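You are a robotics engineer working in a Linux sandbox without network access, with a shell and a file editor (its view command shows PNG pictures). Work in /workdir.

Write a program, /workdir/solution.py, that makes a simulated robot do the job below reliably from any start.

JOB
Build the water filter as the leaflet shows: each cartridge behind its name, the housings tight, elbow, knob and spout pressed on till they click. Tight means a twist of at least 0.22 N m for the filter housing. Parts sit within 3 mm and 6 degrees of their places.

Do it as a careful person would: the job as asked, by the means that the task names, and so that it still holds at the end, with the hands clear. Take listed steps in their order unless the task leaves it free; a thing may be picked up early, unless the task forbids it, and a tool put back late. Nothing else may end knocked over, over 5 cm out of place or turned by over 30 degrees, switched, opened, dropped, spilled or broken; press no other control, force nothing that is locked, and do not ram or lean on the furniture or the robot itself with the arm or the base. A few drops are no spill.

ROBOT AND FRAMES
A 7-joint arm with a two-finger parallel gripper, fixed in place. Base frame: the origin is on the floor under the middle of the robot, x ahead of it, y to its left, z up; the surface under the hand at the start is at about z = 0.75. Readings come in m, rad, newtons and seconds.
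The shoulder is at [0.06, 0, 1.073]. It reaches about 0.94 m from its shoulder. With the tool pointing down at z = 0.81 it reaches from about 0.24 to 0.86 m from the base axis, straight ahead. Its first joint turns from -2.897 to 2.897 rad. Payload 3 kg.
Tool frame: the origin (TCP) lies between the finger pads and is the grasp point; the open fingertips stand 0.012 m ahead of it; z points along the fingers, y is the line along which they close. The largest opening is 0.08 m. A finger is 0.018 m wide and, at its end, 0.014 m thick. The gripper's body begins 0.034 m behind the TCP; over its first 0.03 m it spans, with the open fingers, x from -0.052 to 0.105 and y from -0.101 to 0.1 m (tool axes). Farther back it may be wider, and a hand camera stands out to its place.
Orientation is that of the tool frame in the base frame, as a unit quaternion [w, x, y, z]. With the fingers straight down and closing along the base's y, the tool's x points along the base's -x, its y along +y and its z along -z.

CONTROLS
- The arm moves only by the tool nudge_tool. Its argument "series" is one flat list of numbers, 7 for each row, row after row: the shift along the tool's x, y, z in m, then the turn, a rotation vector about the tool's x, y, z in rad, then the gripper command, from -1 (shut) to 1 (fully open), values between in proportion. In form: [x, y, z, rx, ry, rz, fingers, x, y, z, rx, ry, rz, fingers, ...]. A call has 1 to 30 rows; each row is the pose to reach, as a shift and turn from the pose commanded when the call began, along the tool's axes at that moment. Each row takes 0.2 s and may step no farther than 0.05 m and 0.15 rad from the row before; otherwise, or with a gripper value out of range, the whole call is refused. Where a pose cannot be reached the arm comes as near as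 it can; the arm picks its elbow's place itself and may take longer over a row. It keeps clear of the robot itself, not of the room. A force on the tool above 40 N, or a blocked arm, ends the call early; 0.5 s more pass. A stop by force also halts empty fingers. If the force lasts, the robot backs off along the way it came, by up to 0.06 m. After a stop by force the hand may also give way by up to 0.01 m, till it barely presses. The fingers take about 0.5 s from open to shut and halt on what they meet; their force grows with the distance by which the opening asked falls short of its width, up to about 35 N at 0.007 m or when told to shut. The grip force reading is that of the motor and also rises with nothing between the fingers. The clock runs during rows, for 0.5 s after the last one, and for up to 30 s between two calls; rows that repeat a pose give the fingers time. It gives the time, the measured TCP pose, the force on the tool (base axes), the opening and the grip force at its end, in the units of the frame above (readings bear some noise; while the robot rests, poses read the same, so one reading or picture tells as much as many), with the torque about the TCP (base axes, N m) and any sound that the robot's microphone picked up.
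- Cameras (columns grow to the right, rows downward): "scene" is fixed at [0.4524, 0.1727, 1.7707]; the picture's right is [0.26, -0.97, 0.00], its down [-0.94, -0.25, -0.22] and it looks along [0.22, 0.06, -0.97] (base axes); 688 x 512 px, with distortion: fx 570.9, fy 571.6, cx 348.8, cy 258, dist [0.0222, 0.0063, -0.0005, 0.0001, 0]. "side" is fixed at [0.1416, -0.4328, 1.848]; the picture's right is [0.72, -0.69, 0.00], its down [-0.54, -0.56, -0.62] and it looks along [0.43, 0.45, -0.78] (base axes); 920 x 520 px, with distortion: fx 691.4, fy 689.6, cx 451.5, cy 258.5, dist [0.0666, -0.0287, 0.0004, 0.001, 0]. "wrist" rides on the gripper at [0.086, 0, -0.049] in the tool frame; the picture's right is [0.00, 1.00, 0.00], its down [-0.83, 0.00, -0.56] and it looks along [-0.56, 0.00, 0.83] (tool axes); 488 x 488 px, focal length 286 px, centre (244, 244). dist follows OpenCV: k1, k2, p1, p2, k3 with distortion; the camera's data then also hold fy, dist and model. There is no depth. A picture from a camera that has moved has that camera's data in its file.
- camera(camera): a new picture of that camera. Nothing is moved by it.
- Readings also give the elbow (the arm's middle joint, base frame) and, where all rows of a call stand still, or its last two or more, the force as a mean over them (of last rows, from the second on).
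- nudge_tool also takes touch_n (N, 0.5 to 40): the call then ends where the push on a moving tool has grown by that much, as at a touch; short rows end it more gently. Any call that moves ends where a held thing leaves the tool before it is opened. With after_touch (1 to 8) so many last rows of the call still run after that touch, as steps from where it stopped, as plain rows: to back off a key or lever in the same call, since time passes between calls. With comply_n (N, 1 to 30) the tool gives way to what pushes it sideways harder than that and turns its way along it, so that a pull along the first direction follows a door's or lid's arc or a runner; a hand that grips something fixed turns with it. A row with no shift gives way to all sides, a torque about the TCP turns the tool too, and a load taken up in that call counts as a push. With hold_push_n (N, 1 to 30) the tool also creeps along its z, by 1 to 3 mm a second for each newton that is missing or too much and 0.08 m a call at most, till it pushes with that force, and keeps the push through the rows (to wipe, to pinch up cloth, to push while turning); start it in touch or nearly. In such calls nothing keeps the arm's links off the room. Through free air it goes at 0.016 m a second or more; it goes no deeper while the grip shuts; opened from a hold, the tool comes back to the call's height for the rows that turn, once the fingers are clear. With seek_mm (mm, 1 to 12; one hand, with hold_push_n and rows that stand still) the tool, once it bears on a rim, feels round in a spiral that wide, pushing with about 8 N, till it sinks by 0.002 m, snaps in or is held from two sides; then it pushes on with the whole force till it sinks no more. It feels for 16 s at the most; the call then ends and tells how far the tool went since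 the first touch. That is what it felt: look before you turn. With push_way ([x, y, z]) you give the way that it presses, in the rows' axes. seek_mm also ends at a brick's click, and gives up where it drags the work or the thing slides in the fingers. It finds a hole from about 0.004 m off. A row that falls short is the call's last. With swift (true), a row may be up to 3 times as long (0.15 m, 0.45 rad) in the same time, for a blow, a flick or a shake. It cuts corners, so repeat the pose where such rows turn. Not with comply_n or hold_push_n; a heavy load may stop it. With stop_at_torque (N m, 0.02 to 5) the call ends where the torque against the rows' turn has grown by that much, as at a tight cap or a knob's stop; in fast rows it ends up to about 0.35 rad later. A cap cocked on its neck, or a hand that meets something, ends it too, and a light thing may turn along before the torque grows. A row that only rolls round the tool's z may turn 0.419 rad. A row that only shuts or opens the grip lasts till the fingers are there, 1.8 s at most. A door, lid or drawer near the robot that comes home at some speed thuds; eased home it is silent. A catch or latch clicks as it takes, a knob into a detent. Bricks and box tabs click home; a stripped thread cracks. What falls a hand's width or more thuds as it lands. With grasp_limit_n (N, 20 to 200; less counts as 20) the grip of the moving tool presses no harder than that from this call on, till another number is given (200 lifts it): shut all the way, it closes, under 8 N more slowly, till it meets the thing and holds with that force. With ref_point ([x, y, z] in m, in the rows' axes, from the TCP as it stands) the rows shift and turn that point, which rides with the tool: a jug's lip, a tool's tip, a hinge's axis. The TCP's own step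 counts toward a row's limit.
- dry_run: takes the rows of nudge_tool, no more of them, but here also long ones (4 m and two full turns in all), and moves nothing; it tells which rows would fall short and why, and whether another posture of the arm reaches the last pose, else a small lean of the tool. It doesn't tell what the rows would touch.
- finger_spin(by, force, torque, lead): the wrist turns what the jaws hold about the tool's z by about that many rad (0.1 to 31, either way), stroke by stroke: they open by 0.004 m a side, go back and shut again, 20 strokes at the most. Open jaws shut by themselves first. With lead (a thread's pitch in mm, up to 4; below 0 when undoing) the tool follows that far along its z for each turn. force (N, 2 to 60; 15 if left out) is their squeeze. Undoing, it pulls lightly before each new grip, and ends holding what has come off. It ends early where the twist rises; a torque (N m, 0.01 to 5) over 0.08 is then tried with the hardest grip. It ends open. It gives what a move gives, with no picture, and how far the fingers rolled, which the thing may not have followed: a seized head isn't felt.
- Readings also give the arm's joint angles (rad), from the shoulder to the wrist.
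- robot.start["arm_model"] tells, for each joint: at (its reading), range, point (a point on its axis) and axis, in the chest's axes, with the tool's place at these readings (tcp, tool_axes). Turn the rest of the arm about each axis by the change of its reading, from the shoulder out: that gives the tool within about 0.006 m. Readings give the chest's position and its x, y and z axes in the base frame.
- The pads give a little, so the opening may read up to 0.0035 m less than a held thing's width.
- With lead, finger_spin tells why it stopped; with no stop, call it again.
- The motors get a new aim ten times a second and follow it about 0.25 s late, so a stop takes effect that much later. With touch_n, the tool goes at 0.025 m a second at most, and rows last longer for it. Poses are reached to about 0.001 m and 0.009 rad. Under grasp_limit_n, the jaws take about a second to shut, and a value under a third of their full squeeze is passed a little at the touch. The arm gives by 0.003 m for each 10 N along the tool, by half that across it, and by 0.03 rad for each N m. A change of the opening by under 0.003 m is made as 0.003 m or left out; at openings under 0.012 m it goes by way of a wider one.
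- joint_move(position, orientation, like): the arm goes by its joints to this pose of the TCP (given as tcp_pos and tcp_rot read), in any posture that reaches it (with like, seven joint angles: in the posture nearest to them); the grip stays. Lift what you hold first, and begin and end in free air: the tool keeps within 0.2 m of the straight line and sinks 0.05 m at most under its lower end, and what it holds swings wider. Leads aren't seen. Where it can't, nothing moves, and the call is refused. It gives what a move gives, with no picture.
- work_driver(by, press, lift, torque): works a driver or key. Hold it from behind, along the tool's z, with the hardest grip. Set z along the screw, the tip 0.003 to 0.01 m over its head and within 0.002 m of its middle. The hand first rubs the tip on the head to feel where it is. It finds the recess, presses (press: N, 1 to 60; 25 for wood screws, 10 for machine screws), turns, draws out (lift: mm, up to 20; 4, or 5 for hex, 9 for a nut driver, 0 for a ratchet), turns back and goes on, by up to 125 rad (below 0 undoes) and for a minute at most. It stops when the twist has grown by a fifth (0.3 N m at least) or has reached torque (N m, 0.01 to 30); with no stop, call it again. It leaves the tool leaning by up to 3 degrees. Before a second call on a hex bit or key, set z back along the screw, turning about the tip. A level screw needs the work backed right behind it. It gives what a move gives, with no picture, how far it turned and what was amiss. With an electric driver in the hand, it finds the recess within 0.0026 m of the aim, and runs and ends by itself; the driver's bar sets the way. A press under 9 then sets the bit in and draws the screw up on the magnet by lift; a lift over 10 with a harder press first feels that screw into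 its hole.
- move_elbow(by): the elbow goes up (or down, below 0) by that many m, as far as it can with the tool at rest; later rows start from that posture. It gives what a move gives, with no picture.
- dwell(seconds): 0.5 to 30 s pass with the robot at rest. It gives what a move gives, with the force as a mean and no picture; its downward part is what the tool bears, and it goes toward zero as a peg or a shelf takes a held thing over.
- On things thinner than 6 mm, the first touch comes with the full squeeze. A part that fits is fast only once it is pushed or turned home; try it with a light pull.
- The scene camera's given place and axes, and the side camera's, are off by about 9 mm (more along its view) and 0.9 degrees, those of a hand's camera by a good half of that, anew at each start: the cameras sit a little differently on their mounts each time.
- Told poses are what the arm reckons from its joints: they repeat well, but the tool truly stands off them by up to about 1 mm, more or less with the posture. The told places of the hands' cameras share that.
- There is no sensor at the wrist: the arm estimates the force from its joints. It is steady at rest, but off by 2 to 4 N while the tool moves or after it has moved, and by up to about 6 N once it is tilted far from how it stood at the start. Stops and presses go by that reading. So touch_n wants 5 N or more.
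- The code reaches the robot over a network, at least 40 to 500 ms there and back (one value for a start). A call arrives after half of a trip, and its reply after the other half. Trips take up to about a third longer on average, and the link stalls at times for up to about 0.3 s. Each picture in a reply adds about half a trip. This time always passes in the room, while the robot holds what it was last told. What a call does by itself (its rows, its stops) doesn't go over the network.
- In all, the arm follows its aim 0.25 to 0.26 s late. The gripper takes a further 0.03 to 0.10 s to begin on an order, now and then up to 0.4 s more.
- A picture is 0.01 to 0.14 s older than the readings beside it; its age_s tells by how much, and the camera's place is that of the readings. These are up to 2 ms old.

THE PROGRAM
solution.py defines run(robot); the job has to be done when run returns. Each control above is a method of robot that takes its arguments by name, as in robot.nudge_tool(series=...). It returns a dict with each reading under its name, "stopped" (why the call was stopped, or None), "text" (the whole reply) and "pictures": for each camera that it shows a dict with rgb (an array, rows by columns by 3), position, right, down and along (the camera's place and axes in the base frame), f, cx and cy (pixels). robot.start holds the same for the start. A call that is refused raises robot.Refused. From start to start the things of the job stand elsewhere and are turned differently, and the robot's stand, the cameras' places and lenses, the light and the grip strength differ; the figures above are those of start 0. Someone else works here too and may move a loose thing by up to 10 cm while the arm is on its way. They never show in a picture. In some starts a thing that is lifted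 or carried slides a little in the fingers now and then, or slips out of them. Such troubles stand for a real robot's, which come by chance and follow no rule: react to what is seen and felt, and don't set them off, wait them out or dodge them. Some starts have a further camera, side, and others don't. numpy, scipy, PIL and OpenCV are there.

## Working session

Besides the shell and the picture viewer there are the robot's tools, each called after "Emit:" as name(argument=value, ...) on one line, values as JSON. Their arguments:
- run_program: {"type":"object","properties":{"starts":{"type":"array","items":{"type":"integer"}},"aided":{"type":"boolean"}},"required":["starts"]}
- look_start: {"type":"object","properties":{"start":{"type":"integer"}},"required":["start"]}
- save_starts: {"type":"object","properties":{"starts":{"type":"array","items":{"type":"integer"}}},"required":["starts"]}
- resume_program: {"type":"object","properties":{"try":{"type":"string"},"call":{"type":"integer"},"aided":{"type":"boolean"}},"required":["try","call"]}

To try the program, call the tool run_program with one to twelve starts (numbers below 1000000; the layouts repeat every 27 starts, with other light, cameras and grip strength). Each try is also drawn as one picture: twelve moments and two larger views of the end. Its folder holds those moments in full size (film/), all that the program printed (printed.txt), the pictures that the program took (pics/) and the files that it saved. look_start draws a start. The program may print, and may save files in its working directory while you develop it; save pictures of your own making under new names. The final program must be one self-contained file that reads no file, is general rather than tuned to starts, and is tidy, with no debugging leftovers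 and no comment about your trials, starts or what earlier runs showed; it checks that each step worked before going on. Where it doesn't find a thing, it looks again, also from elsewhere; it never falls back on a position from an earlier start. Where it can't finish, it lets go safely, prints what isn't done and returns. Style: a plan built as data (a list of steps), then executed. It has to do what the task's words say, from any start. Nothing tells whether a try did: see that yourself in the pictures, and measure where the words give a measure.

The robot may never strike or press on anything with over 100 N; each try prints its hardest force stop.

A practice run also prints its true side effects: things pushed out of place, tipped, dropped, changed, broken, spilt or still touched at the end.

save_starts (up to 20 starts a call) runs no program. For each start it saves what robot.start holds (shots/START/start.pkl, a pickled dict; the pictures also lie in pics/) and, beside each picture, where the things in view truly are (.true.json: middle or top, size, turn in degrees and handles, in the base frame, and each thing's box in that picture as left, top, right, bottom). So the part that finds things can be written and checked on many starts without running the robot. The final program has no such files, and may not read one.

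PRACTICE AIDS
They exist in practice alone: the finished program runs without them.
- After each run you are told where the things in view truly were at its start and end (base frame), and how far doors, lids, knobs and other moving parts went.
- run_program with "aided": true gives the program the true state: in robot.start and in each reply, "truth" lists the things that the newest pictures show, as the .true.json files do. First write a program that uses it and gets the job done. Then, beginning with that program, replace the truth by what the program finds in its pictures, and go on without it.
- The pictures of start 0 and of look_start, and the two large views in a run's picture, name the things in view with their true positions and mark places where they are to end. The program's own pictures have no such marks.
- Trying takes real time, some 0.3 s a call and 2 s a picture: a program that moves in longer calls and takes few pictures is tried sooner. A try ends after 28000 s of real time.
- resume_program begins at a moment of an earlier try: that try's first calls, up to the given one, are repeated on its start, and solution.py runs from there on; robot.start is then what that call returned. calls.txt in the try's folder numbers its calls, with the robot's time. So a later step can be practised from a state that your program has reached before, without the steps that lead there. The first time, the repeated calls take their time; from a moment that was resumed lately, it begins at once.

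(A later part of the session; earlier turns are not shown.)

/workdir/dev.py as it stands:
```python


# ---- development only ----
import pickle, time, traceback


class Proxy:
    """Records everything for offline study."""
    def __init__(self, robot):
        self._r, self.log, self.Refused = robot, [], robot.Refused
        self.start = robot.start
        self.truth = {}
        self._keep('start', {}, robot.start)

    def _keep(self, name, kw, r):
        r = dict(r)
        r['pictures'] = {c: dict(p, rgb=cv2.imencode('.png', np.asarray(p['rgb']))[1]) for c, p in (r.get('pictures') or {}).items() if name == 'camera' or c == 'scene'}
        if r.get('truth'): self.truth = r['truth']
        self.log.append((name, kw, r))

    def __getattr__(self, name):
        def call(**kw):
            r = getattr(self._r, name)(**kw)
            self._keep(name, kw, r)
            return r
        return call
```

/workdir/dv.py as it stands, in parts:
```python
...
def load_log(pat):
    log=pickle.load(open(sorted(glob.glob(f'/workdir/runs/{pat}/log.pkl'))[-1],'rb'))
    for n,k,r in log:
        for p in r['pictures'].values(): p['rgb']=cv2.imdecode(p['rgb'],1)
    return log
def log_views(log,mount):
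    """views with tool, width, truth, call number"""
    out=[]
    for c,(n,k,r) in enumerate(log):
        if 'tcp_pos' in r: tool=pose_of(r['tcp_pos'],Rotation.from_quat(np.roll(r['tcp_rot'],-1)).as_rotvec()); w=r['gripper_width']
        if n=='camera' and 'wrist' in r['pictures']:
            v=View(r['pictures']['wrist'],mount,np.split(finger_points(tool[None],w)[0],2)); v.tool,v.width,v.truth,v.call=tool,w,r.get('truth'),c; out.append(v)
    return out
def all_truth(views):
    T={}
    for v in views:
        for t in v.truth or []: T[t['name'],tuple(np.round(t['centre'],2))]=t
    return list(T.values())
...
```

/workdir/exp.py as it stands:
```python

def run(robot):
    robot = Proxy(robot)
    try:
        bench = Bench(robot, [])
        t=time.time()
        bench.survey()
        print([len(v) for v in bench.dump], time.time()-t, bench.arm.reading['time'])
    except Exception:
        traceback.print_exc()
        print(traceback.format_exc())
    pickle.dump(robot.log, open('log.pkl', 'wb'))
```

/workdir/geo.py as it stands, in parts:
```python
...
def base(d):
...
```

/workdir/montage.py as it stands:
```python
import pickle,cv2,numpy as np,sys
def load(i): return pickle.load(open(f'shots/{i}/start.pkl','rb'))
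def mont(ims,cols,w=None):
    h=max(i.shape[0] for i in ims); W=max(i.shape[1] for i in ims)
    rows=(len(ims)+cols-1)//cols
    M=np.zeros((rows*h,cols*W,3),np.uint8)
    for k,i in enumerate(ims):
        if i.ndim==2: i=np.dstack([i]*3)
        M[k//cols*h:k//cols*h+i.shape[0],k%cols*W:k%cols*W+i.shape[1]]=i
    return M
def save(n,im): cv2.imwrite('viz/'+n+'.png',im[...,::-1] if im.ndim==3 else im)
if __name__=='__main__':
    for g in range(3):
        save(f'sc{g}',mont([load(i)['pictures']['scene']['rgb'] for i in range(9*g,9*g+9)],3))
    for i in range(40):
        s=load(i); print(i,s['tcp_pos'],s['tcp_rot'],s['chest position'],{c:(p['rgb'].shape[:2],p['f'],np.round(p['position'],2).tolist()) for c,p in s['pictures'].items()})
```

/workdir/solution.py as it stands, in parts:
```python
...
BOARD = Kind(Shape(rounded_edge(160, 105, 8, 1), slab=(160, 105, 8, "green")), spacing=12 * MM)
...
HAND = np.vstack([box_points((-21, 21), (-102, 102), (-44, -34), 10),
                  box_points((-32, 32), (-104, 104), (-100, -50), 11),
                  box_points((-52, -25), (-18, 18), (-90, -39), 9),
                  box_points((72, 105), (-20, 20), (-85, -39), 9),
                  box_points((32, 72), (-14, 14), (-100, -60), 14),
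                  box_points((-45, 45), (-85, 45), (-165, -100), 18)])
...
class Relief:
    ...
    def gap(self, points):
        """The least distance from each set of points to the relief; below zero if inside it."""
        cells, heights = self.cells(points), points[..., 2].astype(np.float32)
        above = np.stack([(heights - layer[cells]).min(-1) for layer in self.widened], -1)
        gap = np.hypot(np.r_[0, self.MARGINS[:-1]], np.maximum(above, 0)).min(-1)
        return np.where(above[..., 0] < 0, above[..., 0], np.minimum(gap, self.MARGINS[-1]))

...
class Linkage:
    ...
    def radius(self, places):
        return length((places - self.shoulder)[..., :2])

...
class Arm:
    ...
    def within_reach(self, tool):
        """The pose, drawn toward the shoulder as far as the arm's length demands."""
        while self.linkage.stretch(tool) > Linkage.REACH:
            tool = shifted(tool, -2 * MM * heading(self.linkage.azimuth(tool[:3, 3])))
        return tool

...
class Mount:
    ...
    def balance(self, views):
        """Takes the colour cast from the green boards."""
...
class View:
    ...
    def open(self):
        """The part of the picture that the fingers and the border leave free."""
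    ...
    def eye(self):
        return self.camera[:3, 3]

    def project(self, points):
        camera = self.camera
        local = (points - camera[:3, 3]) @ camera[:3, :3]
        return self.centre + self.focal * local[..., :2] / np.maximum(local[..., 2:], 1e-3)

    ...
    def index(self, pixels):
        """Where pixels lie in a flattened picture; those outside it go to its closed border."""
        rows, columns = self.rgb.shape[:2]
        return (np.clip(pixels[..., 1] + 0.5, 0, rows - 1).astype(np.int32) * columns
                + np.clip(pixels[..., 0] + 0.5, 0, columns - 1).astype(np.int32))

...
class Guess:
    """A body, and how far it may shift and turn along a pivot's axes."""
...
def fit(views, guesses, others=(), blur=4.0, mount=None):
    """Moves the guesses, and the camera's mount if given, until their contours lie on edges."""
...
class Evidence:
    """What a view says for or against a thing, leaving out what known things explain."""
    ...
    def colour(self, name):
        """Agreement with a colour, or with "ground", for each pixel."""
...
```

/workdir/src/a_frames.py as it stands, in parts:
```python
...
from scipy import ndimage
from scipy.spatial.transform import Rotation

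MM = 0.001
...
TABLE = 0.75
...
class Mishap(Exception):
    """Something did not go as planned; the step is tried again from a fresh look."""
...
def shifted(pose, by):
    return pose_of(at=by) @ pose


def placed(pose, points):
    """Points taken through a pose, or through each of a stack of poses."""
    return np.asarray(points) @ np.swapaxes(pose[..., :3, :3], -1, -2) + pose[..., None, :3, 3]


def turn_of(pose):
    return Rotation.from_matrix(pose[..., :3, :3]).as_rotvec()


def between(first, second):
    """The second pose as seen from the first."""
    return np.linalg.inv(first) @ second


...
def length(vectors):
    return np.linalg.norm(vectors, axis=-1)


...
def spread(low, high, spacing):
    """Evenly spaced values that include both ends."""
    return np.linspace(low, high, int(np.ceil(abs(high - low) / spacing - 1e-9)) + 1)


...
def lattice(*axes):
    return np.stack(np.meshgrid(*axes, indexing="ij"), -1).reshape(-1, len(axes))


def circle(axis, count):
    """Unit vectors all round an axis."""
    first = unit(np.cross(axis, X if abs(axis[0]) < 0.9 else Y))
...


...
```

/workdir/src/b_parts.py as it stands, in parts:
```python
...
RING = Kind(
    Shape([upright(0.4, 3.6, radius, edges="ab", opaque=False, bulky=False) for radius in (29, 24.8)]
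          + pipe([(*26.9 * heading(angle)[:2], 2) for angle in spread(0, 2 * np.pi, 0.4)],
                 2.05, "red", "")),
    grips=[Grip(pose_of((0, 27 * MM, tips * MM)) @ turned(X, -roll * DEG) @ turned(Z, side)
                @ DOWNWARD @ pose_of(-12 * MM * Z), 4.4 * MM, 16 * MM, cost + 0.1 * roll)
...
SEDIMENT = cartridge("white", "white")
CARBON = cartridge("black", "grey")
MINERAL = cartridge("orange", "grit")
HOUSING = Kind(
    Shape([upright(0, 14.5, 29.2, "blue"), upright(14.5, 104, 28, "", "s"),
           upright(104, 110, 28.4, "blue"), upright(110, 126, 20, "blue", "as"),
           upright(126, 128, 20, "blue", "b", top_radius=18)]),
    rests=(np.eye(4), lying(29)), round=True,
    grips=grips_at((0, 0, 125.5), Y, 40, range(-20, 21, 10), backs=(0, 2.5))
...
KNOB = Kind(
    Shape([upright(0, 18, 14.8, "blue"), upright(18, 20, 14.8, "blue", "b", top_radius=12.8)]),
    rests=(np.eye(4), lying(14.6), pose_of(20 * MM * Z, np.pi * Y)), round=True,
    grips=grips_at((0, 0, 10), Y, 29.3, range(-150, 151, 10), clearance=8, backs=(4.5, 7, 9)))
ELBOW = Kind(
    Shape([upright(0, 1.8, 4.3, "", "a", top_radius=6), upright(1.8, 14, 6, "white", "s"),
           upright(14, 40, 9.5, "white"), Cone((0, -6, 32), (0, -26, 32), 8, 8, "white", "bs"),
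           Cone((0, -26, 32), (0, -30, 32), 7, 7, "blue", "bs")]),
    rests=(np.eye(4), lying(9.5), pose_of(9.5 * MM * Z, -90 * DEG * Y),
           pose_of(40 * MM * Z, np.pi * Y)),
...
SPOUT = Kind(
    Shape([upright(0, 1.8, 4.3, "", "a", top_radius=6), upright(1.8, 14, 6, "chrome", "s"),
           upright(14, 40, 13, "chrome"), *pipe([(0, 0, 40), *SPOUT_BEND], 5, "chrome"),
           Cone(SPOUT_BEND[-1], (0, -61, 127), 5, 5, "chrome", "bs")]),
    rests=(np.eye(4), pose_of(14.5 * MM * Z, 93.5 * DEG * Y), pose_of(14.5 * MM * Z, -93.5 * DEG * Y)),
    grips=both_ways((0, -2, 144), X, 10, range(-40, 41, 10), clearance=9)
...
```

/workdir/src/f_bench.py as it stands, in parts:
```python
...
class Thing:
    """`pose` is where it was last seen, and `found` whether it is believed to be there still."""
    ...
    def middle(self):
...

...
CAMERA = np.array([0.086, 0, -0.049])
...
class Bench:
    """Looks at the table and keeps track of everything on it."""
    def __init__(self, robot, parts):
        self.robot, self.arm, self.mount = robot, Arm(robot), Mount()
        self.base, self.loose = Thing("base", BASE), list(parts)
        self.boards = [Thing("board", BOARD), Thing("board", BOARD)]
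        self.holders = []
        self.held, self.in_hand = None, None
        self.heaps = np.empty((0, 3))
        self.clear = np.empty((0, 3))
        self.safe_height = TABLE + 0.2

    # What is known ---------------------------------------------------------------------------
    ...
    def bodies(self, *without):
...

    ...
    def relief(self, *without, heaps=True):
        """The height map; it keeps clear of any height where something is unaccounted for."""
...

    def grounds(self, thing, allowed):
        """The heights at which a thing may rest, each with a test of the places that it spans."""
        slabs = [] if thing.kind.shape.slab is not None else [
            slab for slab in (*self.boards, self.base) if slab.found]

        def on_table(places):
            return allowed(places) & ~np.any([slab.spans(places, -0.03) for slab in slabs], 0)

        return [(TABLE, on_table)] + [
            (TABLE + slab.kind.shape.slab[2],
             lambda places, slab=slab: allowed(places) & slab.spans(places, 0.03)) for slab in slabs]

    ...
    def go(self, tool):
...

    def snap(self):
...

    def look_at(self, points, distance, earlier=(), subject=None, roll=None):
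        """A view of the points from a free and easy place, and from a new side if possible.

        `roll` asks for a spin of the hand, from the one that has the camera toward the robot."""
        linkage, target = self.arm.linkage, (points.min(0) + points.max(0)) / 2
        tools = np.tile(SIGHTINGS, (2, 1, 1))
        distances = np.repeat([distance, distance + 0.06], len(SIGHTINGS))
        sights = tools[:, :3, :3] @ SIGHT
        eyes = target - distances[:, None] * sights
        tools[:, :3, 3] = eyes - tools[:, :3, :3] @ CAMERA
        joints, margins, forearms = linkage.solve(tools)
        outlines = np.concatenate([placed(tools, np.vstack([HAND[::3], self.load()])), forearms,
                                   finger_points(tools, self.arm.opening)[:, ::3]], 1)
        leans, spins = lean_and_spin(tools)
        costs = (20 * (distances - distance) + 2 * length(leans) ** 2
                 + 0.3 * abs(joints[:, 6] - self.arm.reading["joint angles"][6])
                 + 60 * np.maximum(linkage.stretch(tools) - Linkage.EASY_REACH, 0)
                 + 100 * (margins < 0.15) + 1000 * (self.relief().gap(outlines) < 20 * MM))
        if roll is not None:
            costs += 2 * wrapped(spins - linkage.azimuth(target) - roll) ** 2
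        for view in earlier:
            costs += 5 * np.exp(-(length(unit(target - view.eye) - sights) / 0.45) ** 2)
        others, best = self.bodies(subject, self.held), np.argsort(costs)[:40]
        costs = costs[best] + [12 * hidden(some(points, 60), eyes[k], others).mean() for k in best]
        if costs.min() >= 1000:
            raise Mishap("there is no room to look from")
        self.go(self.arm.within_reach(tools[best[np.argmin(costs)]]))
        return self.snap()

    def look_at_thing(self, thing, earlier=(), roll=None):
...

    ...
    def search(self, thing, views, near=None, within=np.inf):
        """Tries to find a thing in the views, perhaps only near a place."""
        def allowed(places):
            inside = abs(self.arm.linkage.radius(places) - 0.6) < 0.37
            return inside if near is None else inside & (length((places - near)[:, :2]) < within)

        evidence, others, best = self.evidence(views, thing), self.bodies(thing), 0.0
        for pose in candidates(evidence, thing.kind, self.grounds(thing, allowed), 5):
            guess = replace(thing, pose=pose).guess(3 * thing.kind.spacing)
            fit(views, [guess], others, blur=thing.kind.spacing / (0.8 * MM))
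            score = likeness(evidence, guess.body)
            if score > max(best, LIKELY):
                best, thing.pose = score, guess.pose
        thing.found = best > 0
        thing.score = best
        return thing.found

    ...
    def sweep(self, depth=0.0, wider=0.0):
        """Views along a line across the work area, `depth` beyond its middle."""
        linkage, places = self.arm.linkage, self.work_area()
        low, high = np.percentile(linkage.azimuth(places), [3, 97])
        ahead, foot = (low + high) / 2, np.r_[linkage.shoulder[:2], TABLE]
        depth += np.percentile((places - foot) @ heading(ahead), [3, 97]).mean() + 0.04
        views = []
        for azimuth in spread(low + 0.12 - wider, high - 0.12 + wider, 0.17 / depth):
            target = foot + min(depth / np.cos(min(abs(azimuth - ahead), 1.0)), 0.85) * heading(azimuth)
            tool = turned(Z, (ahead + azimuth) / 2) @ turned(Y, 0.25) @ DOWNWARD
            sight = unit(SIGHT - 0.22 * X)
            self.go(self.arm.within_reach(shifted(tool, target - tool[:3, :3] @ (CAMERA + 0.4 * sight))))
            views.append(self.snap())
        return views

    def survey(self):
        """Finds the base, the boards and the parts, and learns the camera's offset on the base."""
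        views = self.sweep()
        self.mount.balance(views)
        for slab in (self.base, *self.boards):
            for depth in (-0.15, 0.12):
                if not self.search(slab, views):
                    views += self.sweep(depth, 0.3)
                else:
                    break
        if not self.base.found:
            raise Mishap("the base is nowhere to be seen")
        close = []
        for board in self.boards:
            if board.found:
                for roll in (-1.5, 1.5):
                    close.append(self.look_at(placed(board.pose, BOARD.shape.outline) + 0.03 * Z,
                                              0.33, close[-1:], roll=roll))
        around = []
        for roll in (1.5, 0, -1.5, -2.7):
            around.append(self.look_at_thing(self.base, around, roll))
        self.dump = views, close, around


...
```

View /workdir/viz/m.png

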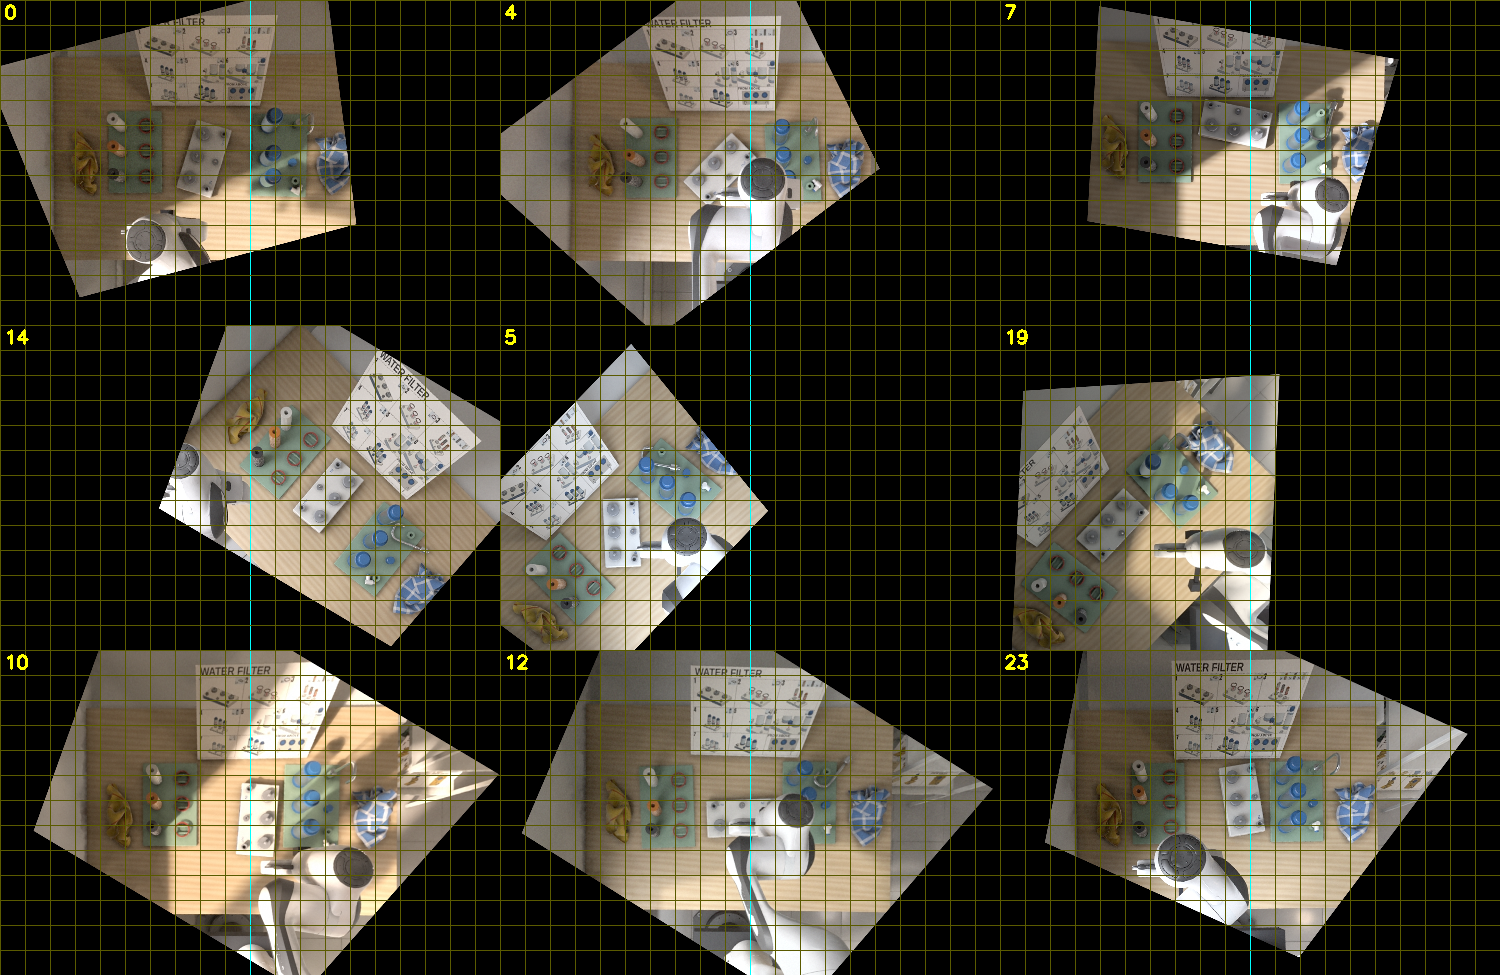

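```bash
cd /workdir && python - <<'E'
p='src/f_bench.py'; s=open(p).read()
a=s.index('    def survey(self):')
s=s[:a]+'''    def map_table(self, views):
        """Notes where the table ends, where it is clear, and heaps for what else lies on it."""
        axis, known = np.arange(-1.2, 1.2, 0.01), self.bodies()
        cells = lattice(axis, axis, [TABLE])
        seen, ground = np.zeros((2, len(cells)))
        for view in views:
            close = length(cells - view.eye) < 0.62
            evidence, where = Evidence(view, known), view.index(view.project(cells[close]))
            seen[close] += evidence.free[where]
            ground[close] += evidence.colour("ground")[where]
        bare, covered = (np.reshape(mask, (len(axis), -1)) for mask in (
            ground > 0.35 * seen, (seen > 0) & (ground <= 0.35 * seen)))
        areas = ndimage.label(ndimage.binary_opening(bare, iterations=2))[0].ravel()
        sizes = np.bincount(areas)
        table = cells[(areas > 0) & (sizes[areas] > 0.2 * sizes[1:].max(initial=0))]
        self.fence = ConvexHull(np.vstack([table, 0.35 * circle(Z, 12)])[:, :2]).equations
        covered = ndimage.binary_opening(covered, iterations=1)
        inward = 0.01 * ndimage.distance_transform_edt(~bare).ravel()
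        heaps = (cells + np.minimum(1.5 * inward, 0.27)[:, None] * Z)[
            covered.ravel() & (self.arm.linkage.radius(cells) > 0.45) & self.indoors(cells[:, None], -0.01)]
        self.heaps = (heaps[:, None] + lattice(*[spread(-4 * MM, 4 * MM, 4 * MM)] * 2, [0])).reshape(-1, 3)
        self.clear = cells[ndimage.binary_erosion(bare, iterations=6).ravel()]

    def calibrate(self):
        """Learns the camera's offset by fitting the base to views from all round."""
        for _ in range(3):
            views = []
            for roll in (1.5, 0, -1.5, -2.7):
                views.append(self.look_at_thing(self.base, views, roll))
            if self.search(self.base, views[-2:]):
                guess = self.base.guess(15 * MM)
                fit(views, [guess], blur=8, mount=self.mount)
                self.base.pose = guess.pose
                if min(self.support(self.base, [view]) for view in views) > 0.3:
                    return views
            self.mount.offset = np.eye(4)
        raise Mishap("the base could not be made out from close by")

    def support(self, thing, views):
        """How well its edges are borne out just where it is believed to be."""
        guess = Guess(thing.body, thing.pose, [1e-6] * 6)
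        fit(views, [guess], self.bodies(thing), blur=0.8)
        return guess.support

    def survey(self):
        """Finds the base, the boards and the parts."""
        views = self.sweep()
        self.mount.balance(views)
        self.map_table(views)
        for depth in (-0.15, 0.12):
            if not self.search(self.base, views):
                views += self.sweep(depth, 0.3)
            else:
                break
        if not self.base.found:
            raise Mishap("the base is nowhere to be seen")
        views += self.calibrate()
        close = []
        for board in self.boards:
            if self.search(board, views):
                for roll in (-1.5, 1.5):
                    close.append(self.look_at(placed(board.pose, BOARD.shape.outline) + 0.03 * Z,
                                              0.33, close[-1:], roll=roll))
        self.dump = views, close


LIKELY = 0.3
'''
s=s.replace('''        self.safe_height = TABLE + 0.2
''','''        self.fence = np.array([[1, 0, -2.0]])
        self.safe_height = TABLE + 0.2
''')
s=s.replace('''    def grounds(self, thing, allowed):''','''    def indoors(self, outlines, margin=0.04):
        """Which outlines stay over the table as far as it was seen; beyond it there may be walls."""
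        return (outlines[..., :2] @ self.fence[:, :2].T + self.fence[:, 2]).max((-1, -2)) < -margin

    def grounds(self, thing, allowed):''')
s=s.replace('''1000 * (self.relief().gap(outlines) < 20 * MM))''','''1000 * (self.relief().gap(outlines) < 20 * MM)
                 + 1000 * ~self.indoors(outlines[:, ::5]))''')
s=s.replace('''            self.go(self.arm.within_reach(shifted(tool, target - tool[:3, :3] @ (CAMERA + 0.4 * sight))))
            views.append(self.snap())
''','''            tool = self.arm.within_reach(shifted(tool, target - tool[:3, :3] @ (CAMERA + 0.4 * sight)))
            if self.indoors(placed(tool, HAND)):
                self.go(tool)
                views.append(self.snap())
''')
open(p,'w').write(s)
p='src/a_frames.py'; s=open(p).read()
s=s.replace('from scipy.spatial.transform','from scipy.spatial import ConvexHull\nfrom scipy.spatial.transform')
open(p,'w').write(s)
E
cat src/*.py dev.py exp.py > solution.py; python - <<'E'
from dv import *
log=load_log('012_start7')
class R: start=log[0][2]
b=Bench(R,[]); V=log_views(log,b.mount); b.mount.balance(V[:5]); t=time.time(); b.map_table(V[:5]); print(time.time()-t,b.fence.round(2).tolist(),len(b.heaps),len(b.clear))
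print(b.search(b.base,V[-2:]),b.base.score,time.time()-t)
g=b.base.guess(.015); fit(V[-4:],[g],blur=8,mount=b.mount); b.base.pose=g.pose; print(b.base.middle,[b.support(b.base,[v]) for v in V],time.time()-t)
for k in b.boards: print(b.search(k,V[:5]+V[-4:]),k.score,k.middle,time.time()-t)
E
```

```text
0.4053225517272949 [[-0.87, 0.5, -0.34], [0.0, 1.0, -0.66], [-0.5, -0.87, -0.34], [-0.45, 0.89, -0.34], [-0.5, 0.87, -0.34], [1.0, -0.0, -1.11], [1.0, 0.04, -1.1], [0.98, 0.2, -1.15], [-1.0, -0.0, -0.34], [-0.87, -0.5, -0.34], [-0.25, -0.97, -0.35], [-0.2, -0.98, -0.38], [0.89, 0.45, -1.19], [0.95, 0.32, -1.17], [0.86, 0.51, -1.19], [0.32, 0.95, -0.93], [0.71, 0.71, -1.15], [0.71, -0.71, -1.1], [-0.0, -1.0, -0.56], [0.35, -0.94, -0.83], [0.95, -0.32, -1.19], [0.89, -0.45, -1.19]] 18207 1028
True 0.6194498972733299 2.577817678451538
[0.778 0.045 0.785] [0.47057358880424294, 0.57589798575896, 0.5858012046888618, 0.5937444683086401, 0.5599553402893661, 0.593676158426391, 0.5293389750565268, 0.44293741957689425, 0.5360152225550171, 0.6488306621341068, 0.6221556071604601, 0.6196877541622677, 0.6218230221230793] 3.0609450340270996
True 0.6358323098886354 [0.707 0.322 0.757] 4.840688705444336
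True 0.45338275017557095 [ 0.71  -0.236  0.756] 6.10357141494751
```

Emit:
run_program(starts=[0,2,5,10,13,14,20,25], aided=true)

```text
start 0: the program ran to its end; ended at 114 s after 40 calls; force stops 0; side effects: none; picture: runs/013_start0/film.png
truly, at the start (base frame, m): filter base middle [0.643, 0.201, 0.779], turned -17.0 degrees; seal ring middle [0.577, 0.424, 0.768], turned 90.0 degrees; sediment cartridge middle [0.773, 0.524, 0.803], turned 90.0 degrees; seal ring middle [0.675, 0.424, 0.768], turned 90.0 degrees; carbon cartridge middle [0.577, 0.524, 0.803], turned 90.0 degrees; seal ring middle [0.773, 0.424, 0.768], turned 90.0 degrees; mineral cartridge middle [0.675, 0.524, 0.803], turned 90.0 degrees; filter housing middle [0.562, -0.042, 0.822], turned 89.0 degrees; filter housing middle [0.643, -0.042, 0.822], turned 8.0 degrees; filter housing middle [0.771, -0.047, 0.822], turned 53.0 degrees; inlet elbow middle [0.53, -0.154, 0.767], turned -119.0 degrees; valve knob middle [0.628, -0.137, 0.768], turned -79.0 degrees; filter spout middle [0.742, -0.153, 0.844], turned -92.0 degrees
truly, at the end (base frame, m): filter base middle [0.643, 0.201, 0.779], turned -17.0 degrees; seal ring middle [0.577, 0.424, 0.768], turned 90.0 degrees; sediment cartridge middle [0.773, 0.524, 0.803], turned 90.0 degrees; seal ring middle [0.675, 0.424, 0.768], turned 90.0 degrees; carbon cartridge middle [0.577, 0.524, 0.803], turned 90.0 degrees; seal ring middle [0.773, 0.424, 0.768], turned 90.0 degrees; mineral cartridge middle [0.675, 0.524, 0.803], turned 90.0 degrees; filter housing middle [0.562, -0.042, 0.822], turned 89.0 degrees; filter housing middle [0.643, -0.042, 0.822], turned 8.0 degrees; filter housing middle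 [0.771, -0.047, 0.822], turned 53.0 degrees; inlet elbow middle [0.53, -0.154, 0.767], turned -119.0 degrees; valve knob middle [0.628, -0.137, 0.768], turned -79.0 degrees; filter spout middle [0.742, -0.153, 0.844], turned -92.0 degrees; checked towel middle [0.655, -0.3, 0.773], its own corners [[0.659, -0.294, 0.751], [0.725, -0.228, 0.756], [0.62, -0.294, 0.78], [0.524, -0.277, 0.751]], 20% lying open; housing board middle [0.659, -0.092, 0.762], turned -91.0 degrees
[9, 4] 134.833594083786 113.2

start 2: the program ran to its end; ended at 110 s after 37 calls; force stops 0; side effects: none; picture: runs/013_start2/film.png
truly, at the start (base frame, m): filter base middle [0.66, 0.139, 0.779], turned 15.0 degrees; seal ring middle [0.617, 0.354, 0.768], turned 96.0 degrees; sediment cartridge middle [0.791, 0.461, 0.803], turned -125.0 degrees; seal ring middle [0.714, 0.364, 0.768], turned 96.0 degrees; carbon cartridge middle [0.607, 0.453, 0.803], turned 96.0 degrees; seal ring middle [0.812, 0.374, 0.768], turned 96.0 degrees; mineral cartridge middle [0.704, 0.463, 0.803], turned 96.0 degrees; filter housing middle [0.624, -0.09, 0.822], turned 87.0 degrees; filter housing middle [0.722, -0.095, 0.822], turned 87.0 degrees; filter housing middle [0.826, -0.093, 0.822], turned 137.0 degrees; inlet elbow middle [0.594, -0.185, 0.767], turned -140.0 degrees; valve knob middle [0.705, -0.2, 0.768], turned 87.0 degrees; filter spout middle [0.801, -0.205, 0.844], turned -93.0 degrees; housing board middle [0.719, -0.143, 0.762], turned -93.0 degrees; checked towel middle [0.704, -0.35, 0.773], its own corners [[0.709, -0.344, 0.751], [0.775, -0.278, 0.756], [0.67, -0.344, 0.78], [0.573, -0.328, 0.751]], 20% lying open
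truly, at the end (base frame, m): filter base middle [0.66, 0.139, 0.779], turned 15.0 degrees; seal ring middle [0.617, 0.354, 0.768], turned 96.0 degrees; sediment cartridge middle [0.791, 0.461, 0.803], turned -125.0 degrees; seal ring middle [0.714, 0.364, 0.768], turned 96.0 degrees; carbon cartridge middle [0.607, 0.453, 0.803], turned 96.0 degrees; seal ring middle [0.812, 0.374, 0.768], turned 96.0 degrees; mineral cartridge middle [0.704, 0.463, 0.803], turned 96.0 degrees; filter housing middle [0.624, -0.09, 0.822], turned 87.0 degrees; filter housing middle [0.722, -0.095, 0.822], turned 87.0 degrees; filter housing middle [0.826, -0.093, 0.822], turned 137.0 degrees; inlet elbow middle [0.594, -0.185, 0.767], turned -140.0 degrees; valve knob middle [0.705, -0.2, 0.768], turned 87.0 degrees; filter spout middle [0.801, -0.205, 0.844], turned -93.0 degrees; housing board middle [0.719, -0.143, 0.762], turned -93.0 degrees; checked towel middle [0.704, -0.35, 0.773], its own corners [[0.709, -0.344, 0.751], [0.775, -0.278, 0.756], [0.67, -0.344, 0.78], [0.573, -0.328, 0.751]], 20% lying open
[9, 4] 119.80700969696045 109.3

start 5: the program ran to its end; ended at 109 s after 40 calls; force stops 0; side effects: none; picture: runs/013_start5/film.png
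truly, at the start (base frame, m): filter base middle [0.47, 0.528, 0.779], turned 3.0 degrees; seal ring middle [0.25, 0.637, 0.768], turned 135.0 degrees; sediment cartridge middle [0.317, 0.846, 0.803], turned 135.0 degrees; seal ring middle [0.319, 0.706, 0.768], turned 135.0 degrees; carbon cartridge middle [0.194, 0.718, 0.803], turned 29.0 degrees; seal ring middle [0.388, 0.776, 0.768], turned 135.0 degrees; mineral cartridge middle [0.264, 0.769, 0.803], turned -81.0 degrees; filter housing middle [0.572, 0.277, 0.822], turned 140.0 degrees; filter housing middle [0.634, 0.353, 0.822], turned 140.0 degrees; filter housing middle [0.697, 0.428, 0.822], turned 140.0 degrees; inlet elbow middle [0.645, 0.2, 0.78], turned -40.0 degrees; valve knob middle [0.708, 0.276, 0.768], turned 140.0 degrees; filter spout middle [0.765, 0.377, 0.767], turned -130.0 degrees; housing board middle [0.671, 0.322, 0.762], turned -40.0 degrees
truly, at the end (base frame, m): filter base middle [0.47, 0.528, 0.779], turned 3.0 degrees; seal ring middle [0.25, 0.637, 0.768], turned 135.0 degrees; sediment cartridge middle [0.317, 0.846, 0.803], turned 135.0 degrees; seal ring middle [0.319, 0.706, 0.768], turned 135.0 degrees; carbon cartridge middle [0.194, 0.718, 0.803], turned 29.0 degrees; seal ring middle [0.388, 0.776, 0.768], turned 135.0 degrees; mineral cartridge middle [0.264, 0.769, 0.803], turned -81.0 degrees; filter housing middle [0.572, 0.277, 0.822], turned 140.0 degrees; filter housing middle [0.634, 0.353, 0.822], turned 140.0 degrees; filter housing middle [0.697, 0.428, 0.822], turned 140.0 degrees; inlet elbow middle [0.645, 0.2, 0.78], turned -40.0 degrees; valve knob middle [0.708, 0.276, 0.768], turned 140.0 degrees; filter spout middle [0.765, 0.377, 0.767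], turned -130.0 degrees; housing board middle [0.671, 0.322, 0.762], turned -40.0 degrees; checked towel middle [0.816, 0.18, 0.773], its own corners [[0.815, 0.187, 0.751], [0.816, 0.28, 0.756], [0.788, 0.159, 0.78], [0.708, 0.103, 0.751]], 20% lying open
[9, 4] 136.50166821479797 109.1

start 10: the program ran to its end; ended at 109 s after 41 calls; force stops 0; side effects: none; picture: runs/013_start10/film.png
truly, at the start (base frame, m): filter base middle [0.613, -0.014, 0.779], turned 176.0 degrees; seal ring middle [0.577, 0.274, 0.768], turned 90.0 degrees; sediment cartridge middle [0.773, 0.374, 0.803], turned 90.0 degrees; seal ring middle [0.675, 0.274, 0.768], turned 90.0 degrees; carbon cartridge middle [0.577, 0.374, 0.803], turned 90.0 degrees; seal ring middle [0.773, 0.274, 0.768], turned 90.0 degrees; mineral cartridge middle [0.675, 0.374, 0.803], turned 90.0 degrees; filter housing middle [0.571, -0.175, 0.822], turned 89.0 degrees; filter housing middle [0.669, -0.176, 0.822], turned 89.0 degrees; filter housing middle [0.767, -0.178, 0.822], turned 89.0 degrees; inlet elbow middle [0.524, -0.286, 0.767], turned -68.0 degrees; valve knob middle [0.655, -0.282, 0.768], turned 89.0 degrees; filter spout middle [0.751, -0.284, 0.844], turned -91.0 degrees; housing board middle [0.668, -0.224, 0.762], turned -91.0 degrees
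truly, at the end (base frame, m): filter base middle [0.613, -0.014, 0.779], turned 176.0 degrees; seal ring middle [0.577, 0.274, 0.768], turned 90.0 degrees; sediment cartridge middle [0.773, 0.374, 0.803], turned 90.0 degrees; seal ring middle [0.675, 0.274, 0.768], turned 90.0 degrees; carbon cartridge middle [0.577, 0.374, 0.803], turned 90.0 degrees; seal ring middle [0.773, 0.274, 0.768], turned 90.0 degrees; mineral cartridge middle [0.675, 0.374, 0.803], turned 90.0 degrees; filter housing middle [0.571, -0.175, 0.822], turned 89.0 degrees; filter housing middle [0.669, -0.176, 0.822], turned 89.0 degrees; filter housing middle [0.767, -0.178, 0.822], turned 89.0 degrees; inlet elbow middle [0.524, -0.286, 0.767], turned -68.0 degrees; valve knob middle [0.655, -0.282, 0.768], turned 89.0 degrees; filter spout middle [0.751, -0.284, 0.844], turned -91.0 degrees; housing board middle [0.668, -0.224, 0.762], turned -91.0 degrees; checked towel middle [0.654, -0.45, 0.773], its own corners [[0.659, -0.444, 0.751], [0.725, -0.378, 0.756], [0.62, -0.444, 0.78], [0.523, -0.428, 0.751]], 20% lying open
solution.py:909: RuntimeWarning: divide by zero encountered in divide
  where = view.index(np.float32(view.centre) + view.focal * local[..., :2] / local[..., 2:])
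[9, 4] 131.64768171310425 108.8

start 13: the program ran to its end; ended at 110 s after 41 calls; force stops 0; side effects: none; picture: runs/013_start13/film.png
truly, at the start (base frame, m): filter base middle [0.726, 0.099, 0.779], turned -177.0 degrees; seal ring middle [0.627, 0.324, 0.768], turned 90.0 degrees; sediment cartridge middle [0.84, 0.422, 0.803], turned -40.0 degrees; seal ring middle [0.725, 0.324, 0.768], turned 90.0 degrees; carbon cartridge middle [0.623, 0.439, 0.803], turned 50.0 degrees; seal ring middle [0.823, 0.324, 0.768], turned 90.0 degrees; mineral cartridge middle [0.74, 0.436, 0.803], turned -170.0 degrees; filter housing middle [0.61, -0.127, 0.822], turned 86.0 degrees; filter housing middle [0.708, -0.135, 0.822], turned 86.0 degrees; filter housing middle [0.806, -0.143, 0.822], turned 86.0 degrees; inlet elbow middle [0.59, -0.232, 0.78], turned -94.0 degrees; valve knob middle [0.688, -0.24, 0.768], turned 86.0 degrees; filter spout middle [0.8, -0.228, 0.768], turned 176.0 degrees
truly, at the end (base frame, m): filter base middle [0.726, 0.099, 0.779], turned -177.0 degrees; seal ring middle [0.627, 0.324, 0.768], turned 90.0 degrees; sediment cartridge middle [0.84, 0.422, 0.803], turned -40.0 degrees; seal ring middle [0.725, 0.324, 0.768], turned 90.0 degrees; carbon cartridge middle [0.623, 0.439, 0.803], turned 50.0 degrees; seal ring middle [0.823, 0.324, 0.768], turned 90.0 degrees; mineral cartridge middle [0.74, 0.436, 0.803], turned -170.0 degrees; filter housing middle [0.61, -0.127, 0.822], turned 86.0 degrees; filter housing middle [0.708, -0.135, 0.822], turned 86.0 degrees; filter housing middle [0.806, -0.143, 0.822], turned 86.0 degrees; inlet elbow middle [0.59, -0.232, 0.78], turned -94.0 degrees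; valve knob middle [0.688, -0.24, 0.768], turned 86.0 degrees; filter spout middle [0.8, -0.228, 0.768], turned 176.0 degrees; housing board middle [0.704, -0.183, 0.762], turned -94.0 degrees; checked towel middle [0.704, -0.4, 0.773], its own corners [[0.709, -0.394, 0.751], [0.775, -0.328, 0.756], [0.67, -0.394, 0.78], [0.573, -0.378, 0.751]], 20% lying open
[9, 4] 138.40043234825134 110.2

start 14: the program ran to its end; ended at 126 s after 40 calls; force stops 0; side effects: none; picture: runs/013_start14/film.png
truly, at the start (base frame, m): filter base middle [0.609, -0.297, 0.779], turned 141.0 degrees; seal ring middle [0.678, -0.099, 0.768], turned 50.0 degrees; sediment cartridge middle [0.888, -0.127, 0.803], turned 0.0 degrees; seal ring middle [0.754, -0.162, 0.768], turned 50.0 degrees; carbon cartridge middle [0.742, -0.022, 0.803], turned 50.0 degrees; seal ring middle [0.829, -0.225, 0.768], turned 50.0 degrees; mineral cartridge middle [0.818, -0.085, 0.803], turned 50.0 degrees; filter housing middle [0.354, -0.408, 0.822], turned 52.0 degrees; filter housing middle [0.431, -0.469, 0.822], turned 52.0 degrees; filter housing middle [0.524, -0.523, 0.822], turned -165.0 degrees; inlet elbow middle [0.28, -0.471, 0.767], turned 174.0 degrees; valve knob middle [0.357, -0.545, 0.768], turned 52.0 degrees; filter spout middle [0.446, -0.628, 0.763], turned -87.0 degrees
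truly, at the end (base frame, m): filter base middle [0.609, -0.297, 0.779], turned 141.0 degrees; seal ring middle [0.678, -0.099, 0.768], turned 50.0 degrees; sediment cartridge middle [0.888, -0.127, 0.803], turned 0.0 degrees; seal ring middle [0.754, -0.162, 0.768], turned 50.0 degrees; carbon cartridge middle [0.742, -0.022, 0.803], turned 50.0 degrees; seal ring middle [0.829, -0.225, 0.768], turned 50.0 degrees; mineral cartridge middle [0.818, -0.085, 0.803], turned 50.0 degrees; filter housing middle [0.354, -0.408, 0.822], turned 52.0 degrees; filter housing middle [0.431, -0.469, 0.822], turned 52.0 degrees; filter housing middle [0.524, -0.523, 0.822], turned -165.0 degrees; inlet elbow middle [0.28, -0.471, 0.767], turned 174.0 degrees; valve knob middle [0.357, -0.545, 0.768], turned 52.0 degrees; filter spout middle [0.446, -0.628, 0.763], turned -87.0 degrees; checked towel middle [0.251, -0.675, 0.773], its own corners [[0.258, -0.674, 0.751], [0.351, -0.674, 0.756], [0.23, -0.646, 0.78], [0.174, -0.566, 0.751]], 20% lying open; housing board middle [0.402, -0.506, 0.762], turned -128.0 degrees
solution.py:909: RuntimeWarning: divide by zero encountered in divide
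  where = view.index(np.float32(view.centre) + view.focal * local[..., :2] / local[..., 2:])
[9, 4] 146.30420327186584 125.3

start 20: the program ran to its end; ended at 111 s after 43 calls; force stops 0; side effects: none; picture: runs/013_start20/film.png
truly, at the start (base frame, m): filter base middle [0.688, 0.096, 0.779], turned -171.0 degrees; seal ring middle [0.566, 0.358, 0.768], turned 96.0 degrees; sediment cartridge middle [0.75, 0.478, 0.803], turned 96.0 degrees; seal ring middle [0.664, 0.368, 0.768], turned 96.0 degrees; carbon cartridge middle [0.576, 0.448, 0.803], turned 128.0 degrees; seal ring middle [0.761, 0.379, 0.768], turned 96.0 degrees; mineral cartridge middle [0.653, 0.468, 0.803], turned 96.0 degrees; filter housing middle [0.57, -0.075, 0.822], turned 89.0 degrees; filter housing middle [0.668, -0.076, 0.822], turned 89.0 degrees; filter housing middle [0.754, -0.074, 0.822], turned 156.0 degrees; inlet elbow middle [0.549, -0.259, 0.77], turned -92.0 degrees; valve knob middle [0.655, -0.182, 0.768], turned 89.0 degrees; filter spout middle [0.751, -0.184, 0.844], turned -91.0 degrees; checked towel middle [0.654, -0.35, 0.773], its own corners [[0.659, -0.344, 0.751], [0.725, -0.278, 0.756], [0.62, -0.344, 0.78], [0.523, -0.328, 0.751]], 20% lying open; housing board middle [0.667, -0.124, 0.762], turned -91.0 degrees
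truly, at the end (base frame, m): filter base middle [0.688, 0.096, 0.779], turned -171.0 degrees; seal ring middle [0.566, 0.358, 0.768], turned 96.0 degrees; sediment cartridge middle [0.75, 0.478, 0.803], turned 96.0 degrees; seal ring middle [0.664, 0.368, 0.768], turned 96.0 degrees; carbon cartridge middle [0.576, 0.448, 0.803], turned 128.0 degrees; seal ring middle [0.761, 0.379, 0.768], turned 96.0 degrees; mineral cartridge middle [0.653, 0.468, 0.803], turned 96.0 degrees; filter housing middle [0.57, -0.075, 0.822], turned 89.0 degrees; filter housing middle [0.668, -0.076, 0.822], turned 89.0 degrees; filter housing middle [0.754, -0.074, 0.822], turned 156.0 degrees; inlet elbow middle [0.549, -0.259, 0.77], turned -92.0 degrees; valve knob middle [0.655, -0.182, 0.768], turned 89.0 degrees; filter spout middle [0.751, -0.184, 0.844], turned -91.0 degrees; checked towel middle [0.654, -0.35, 0.773], its own corners [[0.659, -0.344, 0.751], [0.725, -0.278, 0.756], [0.62, -0.344, 0.78], [0.523, -0.328, 0.751]], 20% lying open; housing board middle [0.667, -0.124, 0.762], turned -91.0 degrees
[9, 4] 135.57049036026 110.2

start 25: the program ran to its end; ended at 118 s after 41 calls; force stops 0; side effects: none; picture: runs/013_start25/film.png
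truly, at the start (base frame, m): filter base middle [0.691, 0.003, 0.779], turned 179.0 degrees; seal ring middle [0.598, 0.255, 0.768], turned 96.0 degrees; sediment cartridge middle [0.782, 0.375, 0.803], turned 96.0 degrees; seal ring middle [0.695, 0.266, 0.768], turned 96.0 degrees; carbon cartridge middle [0.606, 0.346, 0.803], turned 101.0 degrees; seal ring middle [0.793, 0.276, 0.768], turned 96.0 degrees; mineral cartridge middle [0.685, 0.365, 0.803], turned 96.0 degrees; filter housing middle [0.603, -0.209, 0.822], turned 98.0 degrees; filter housing middle [0.714, -0.19, 0.822], turned -175.0 degrees; filter housing middle [0.797, -0.181, 0.822], turned 98.0 degrees; inlet elbow middle [0.606, -0.315, 0.78], turned -82.0 degrees; valve knob middle [0.703, -0.302, 0.768], turned 98.0 degrees; filter spout middle [0.804, -0.292, 0.768], turned -99.0 degrees
truly, at the end (base frame, m): filter base middle [0.691, 0.003, 0.779], turned 179.0 degrees; seal ring middle [0.598, 0.255, 0.768], turned 96.0 degrees; sediment cartridge middle [0.782, 0.375, 0.803], turned 96.0 degrees; seal ring middle [0.695, 0.266, 0.768], turned 96.0 degrees; carbon cartridge middle [0.606, 0.346, 0.803], turned 101.0 degrees; seal ring middle [0.793, 0.276, 0.768], turned 96.0 degrees; mineral cartridge middle [0.685, 0.365, 0.803], turned 96.0 degrees; filter housing middle [0.603, -0.209, 0.822], turned 98.0 degrees; filter housing middle [0.714, -0.19, 0.822], turned -175.0 degrees; filter housing middle [0.797, -0.181, 0.822], turned 98.0 degrees; inlet elbow middle [0.606, -0.315, 0.78], turned -82.0 degrees; valve knob middle [0.703, -0.302, 0.768], turned 98.0 degrees; filter spout middle [0.804, -0.292, 0.768], turned -99.0 degrees; housing board middle [0.707, -0.242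, 0.762], turned -82.0 degrees; checked towel middle [0.704, -0.45, 0.773], its own corners [[0.709, -0.444, 0.751], [0.775, -0.378, 0.756], [0.67, -0.444, 0.78], [0.573, -0.428, 0.751]], 20% lying open
[9, 4] 133.56799221038818 117.7
```

```bash
cd /workdir && python - <<'E'
p='src/e_search.py'; s=open(p).read()
s=s.replace("where = view.index(np.float32(view.centre) + view.focal * local[..., :2] / local[..., 2:])","where = view.index(np.float32(view.centre)\n                           + view.focal * local[..., :2] / np.maximum(local[..., 2:], 1e-3))")
open(p,'w').write(s)
p='src/f_bench.py'; s=open(p).read()
s=s.replace("        evidence, others, best = self.evidence(views, thing), self.bodies(thing), 0.0\n","        evidence, others, best = self.evidence(views, thing), self.bodies(thing), 0.0\n        thing.tried = []\n")
s=s.replace("            if score > max(best, LIKELY):","            thing.tried.append((score, guess.support, guess.pose))\n            if score > max(best, LIKELY):")
open(p,'w').write(s)
E
cat > t5.py <<'E'
from dv import *
names={'housing':HOUSING,'mineral':MINERAL,'carbon':CARBON,'sediment':SEDIMENT,'ring':RING,'knob':KNOB,'elbow':ELBOW,'spout':SPOUT}
def setup(i,parts=True):
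    log=load_log(f'01[23]_start{i}')
    class R: start=log[0][2]
    b=Bench(R,[Thing(n,names[n]) for n in 'housing housing housing mineral ring ring ring carbon sediment knob elbow spout'.split()]); V=log_views(log,b.mount)
    sweep=V[:-8]; around,close=(V[-4:],V[-8:-4]) if i in (4,7) else (V[-8:-4],V[-4:])
    b.mount.balance(sweep); b.map_table(sweep); b.search(b.base,around[-2:])
    g=b.base.guess(.015); fit(around,[g],blur=8,mount=b.mount); b.base.pose=g.pose
    for k in b.boards: b.search(k,sweep+around)
    return b,sweep,around,close,all_truth(V)
if __name__=='__main__':
  for i in map(int,sys.argv[1:]):
    b,sweep,around,close,T=setup(i); out=[]
    for th in b.loose:
        t0=time.time(); b.search(th,close+sweep)
        if not th.found: out.append(th.name+' MISSED'); continue
        m=th.middle; e=min([length(m-t['centre']) for t in T if th.name in t['name']])
        far=sorted([(r[0],length(placed(r[2],th.kind.shape.middle[None])[0]-m)*1000) for r in th.tried if length(placed(r[2],th.kind.shape.middle[None])[0]-m)>0.004 or (not th.kind.round and length(turn_of(between(r[2],th.pose)))>.2)]+[(0,0)])[-1]
        if th.name not in('housing','ring') or e>.002: out.append(f"{th.name[:4]} {th.score:.2f} ({far[0]:.2f}@{far[1]:.0f}) {e*1000:.1f} {time.time()-t0:.0f}s")
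    print(i,' | '.join(out),flush=True)
    pickle.dump(dict(off=b.mount.offset,cast=b.mount.cast,base=b.base.pose,boards=[k.pose for k in b.boards],loose=[k.pose for k in b.loose]),open(f'viz/w{i}.pkl','wb'))
E
export OMP_NUM_THREADS=1; time (python t5.py 14 0 2 4 5 > o1.txt & python t5.py 7 10 13 20 25 > o2.txt; wait); cat o1.txt o2.txt
```

```text
Still running in the background as job /tmp/bash_jobs.1000/80bb10ec0118 (pid 3024).
```

```bash
sleep 45; cd /workdir; cat o1.txt o2.txt; uptime; ps aux --sort=-%cpu | head -5 | cut -c1-160
```

```text
14 mine 0.72 (0.41@849) 1.3 2s | carb 0.60 (0.21@926) 1.9 9s | sedi 0.64 (0.26@224) 1.3 16s | knob 0.81 (0.00@0) 1.3 1s | elbo 0.53 (0.33@2) 0.6 49s | spou 0.56 (0.34@78) 6.0 129s
0 mine 0.46 (0.39@18) 457.3 2s | carb 0.63 (0.20@928) 1.4 6s | sedi 0.69 (0.32@35) 1.4 17s | knob 0.81 (0.46@4) 2.2 1s | elbo 0.59 (0.38@18) 1.9 49s | spou 0.38 (0.36@8) 699.0 126s
7 hous 0.77 (0.77@187) 2.7 7s | hous 0.76 (0.26@56) 2.2 4s | mine 0.39 (0.39@7) 153.3 2s | carb 0.56 (0.23@740) 1.5 6s | sedi 0.71 (0.27@130) 2.1 16s | knob 0.64 (0.00@0) 0.8 1s | elbo 0.35 (0.34@9) 343.8 52s | spou 0.52 (0.51@9) 2.2 137s
10 hous 0.78 (0.77@98) 2.1 7s | hous 0.77 (0.72@98) 2.1 6s | hous 0.72 (0.20@379) 2.4 5s | mine 0.78 (0.42@205) 2.1 2s | carb 0.65 (0.21@620) 1.7 7s | sedi 0.71 (0.29@199) 2.4 19s | knob 0.75 (0.44@5) 1.1 2s | elbo 0.64 (0.34@12) 1.4 56s | spou 0.39 (0.39@29) 239.0 135s
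 12:17:08 up  1:46,  0 users,  load average: 2.06, 1.89, 1.31
USER       PID %CPU %MEM    VSZ   RSS TTY      STAT START   TIME COMMAND
root         1  0.3  0.3  65476 12980 ?        S<Ll 10:30   0:21 /process_api --firecracker-init --addr 0.0.0.0:2024 --max-ws-buffer-size 32768 --block-local-co
```

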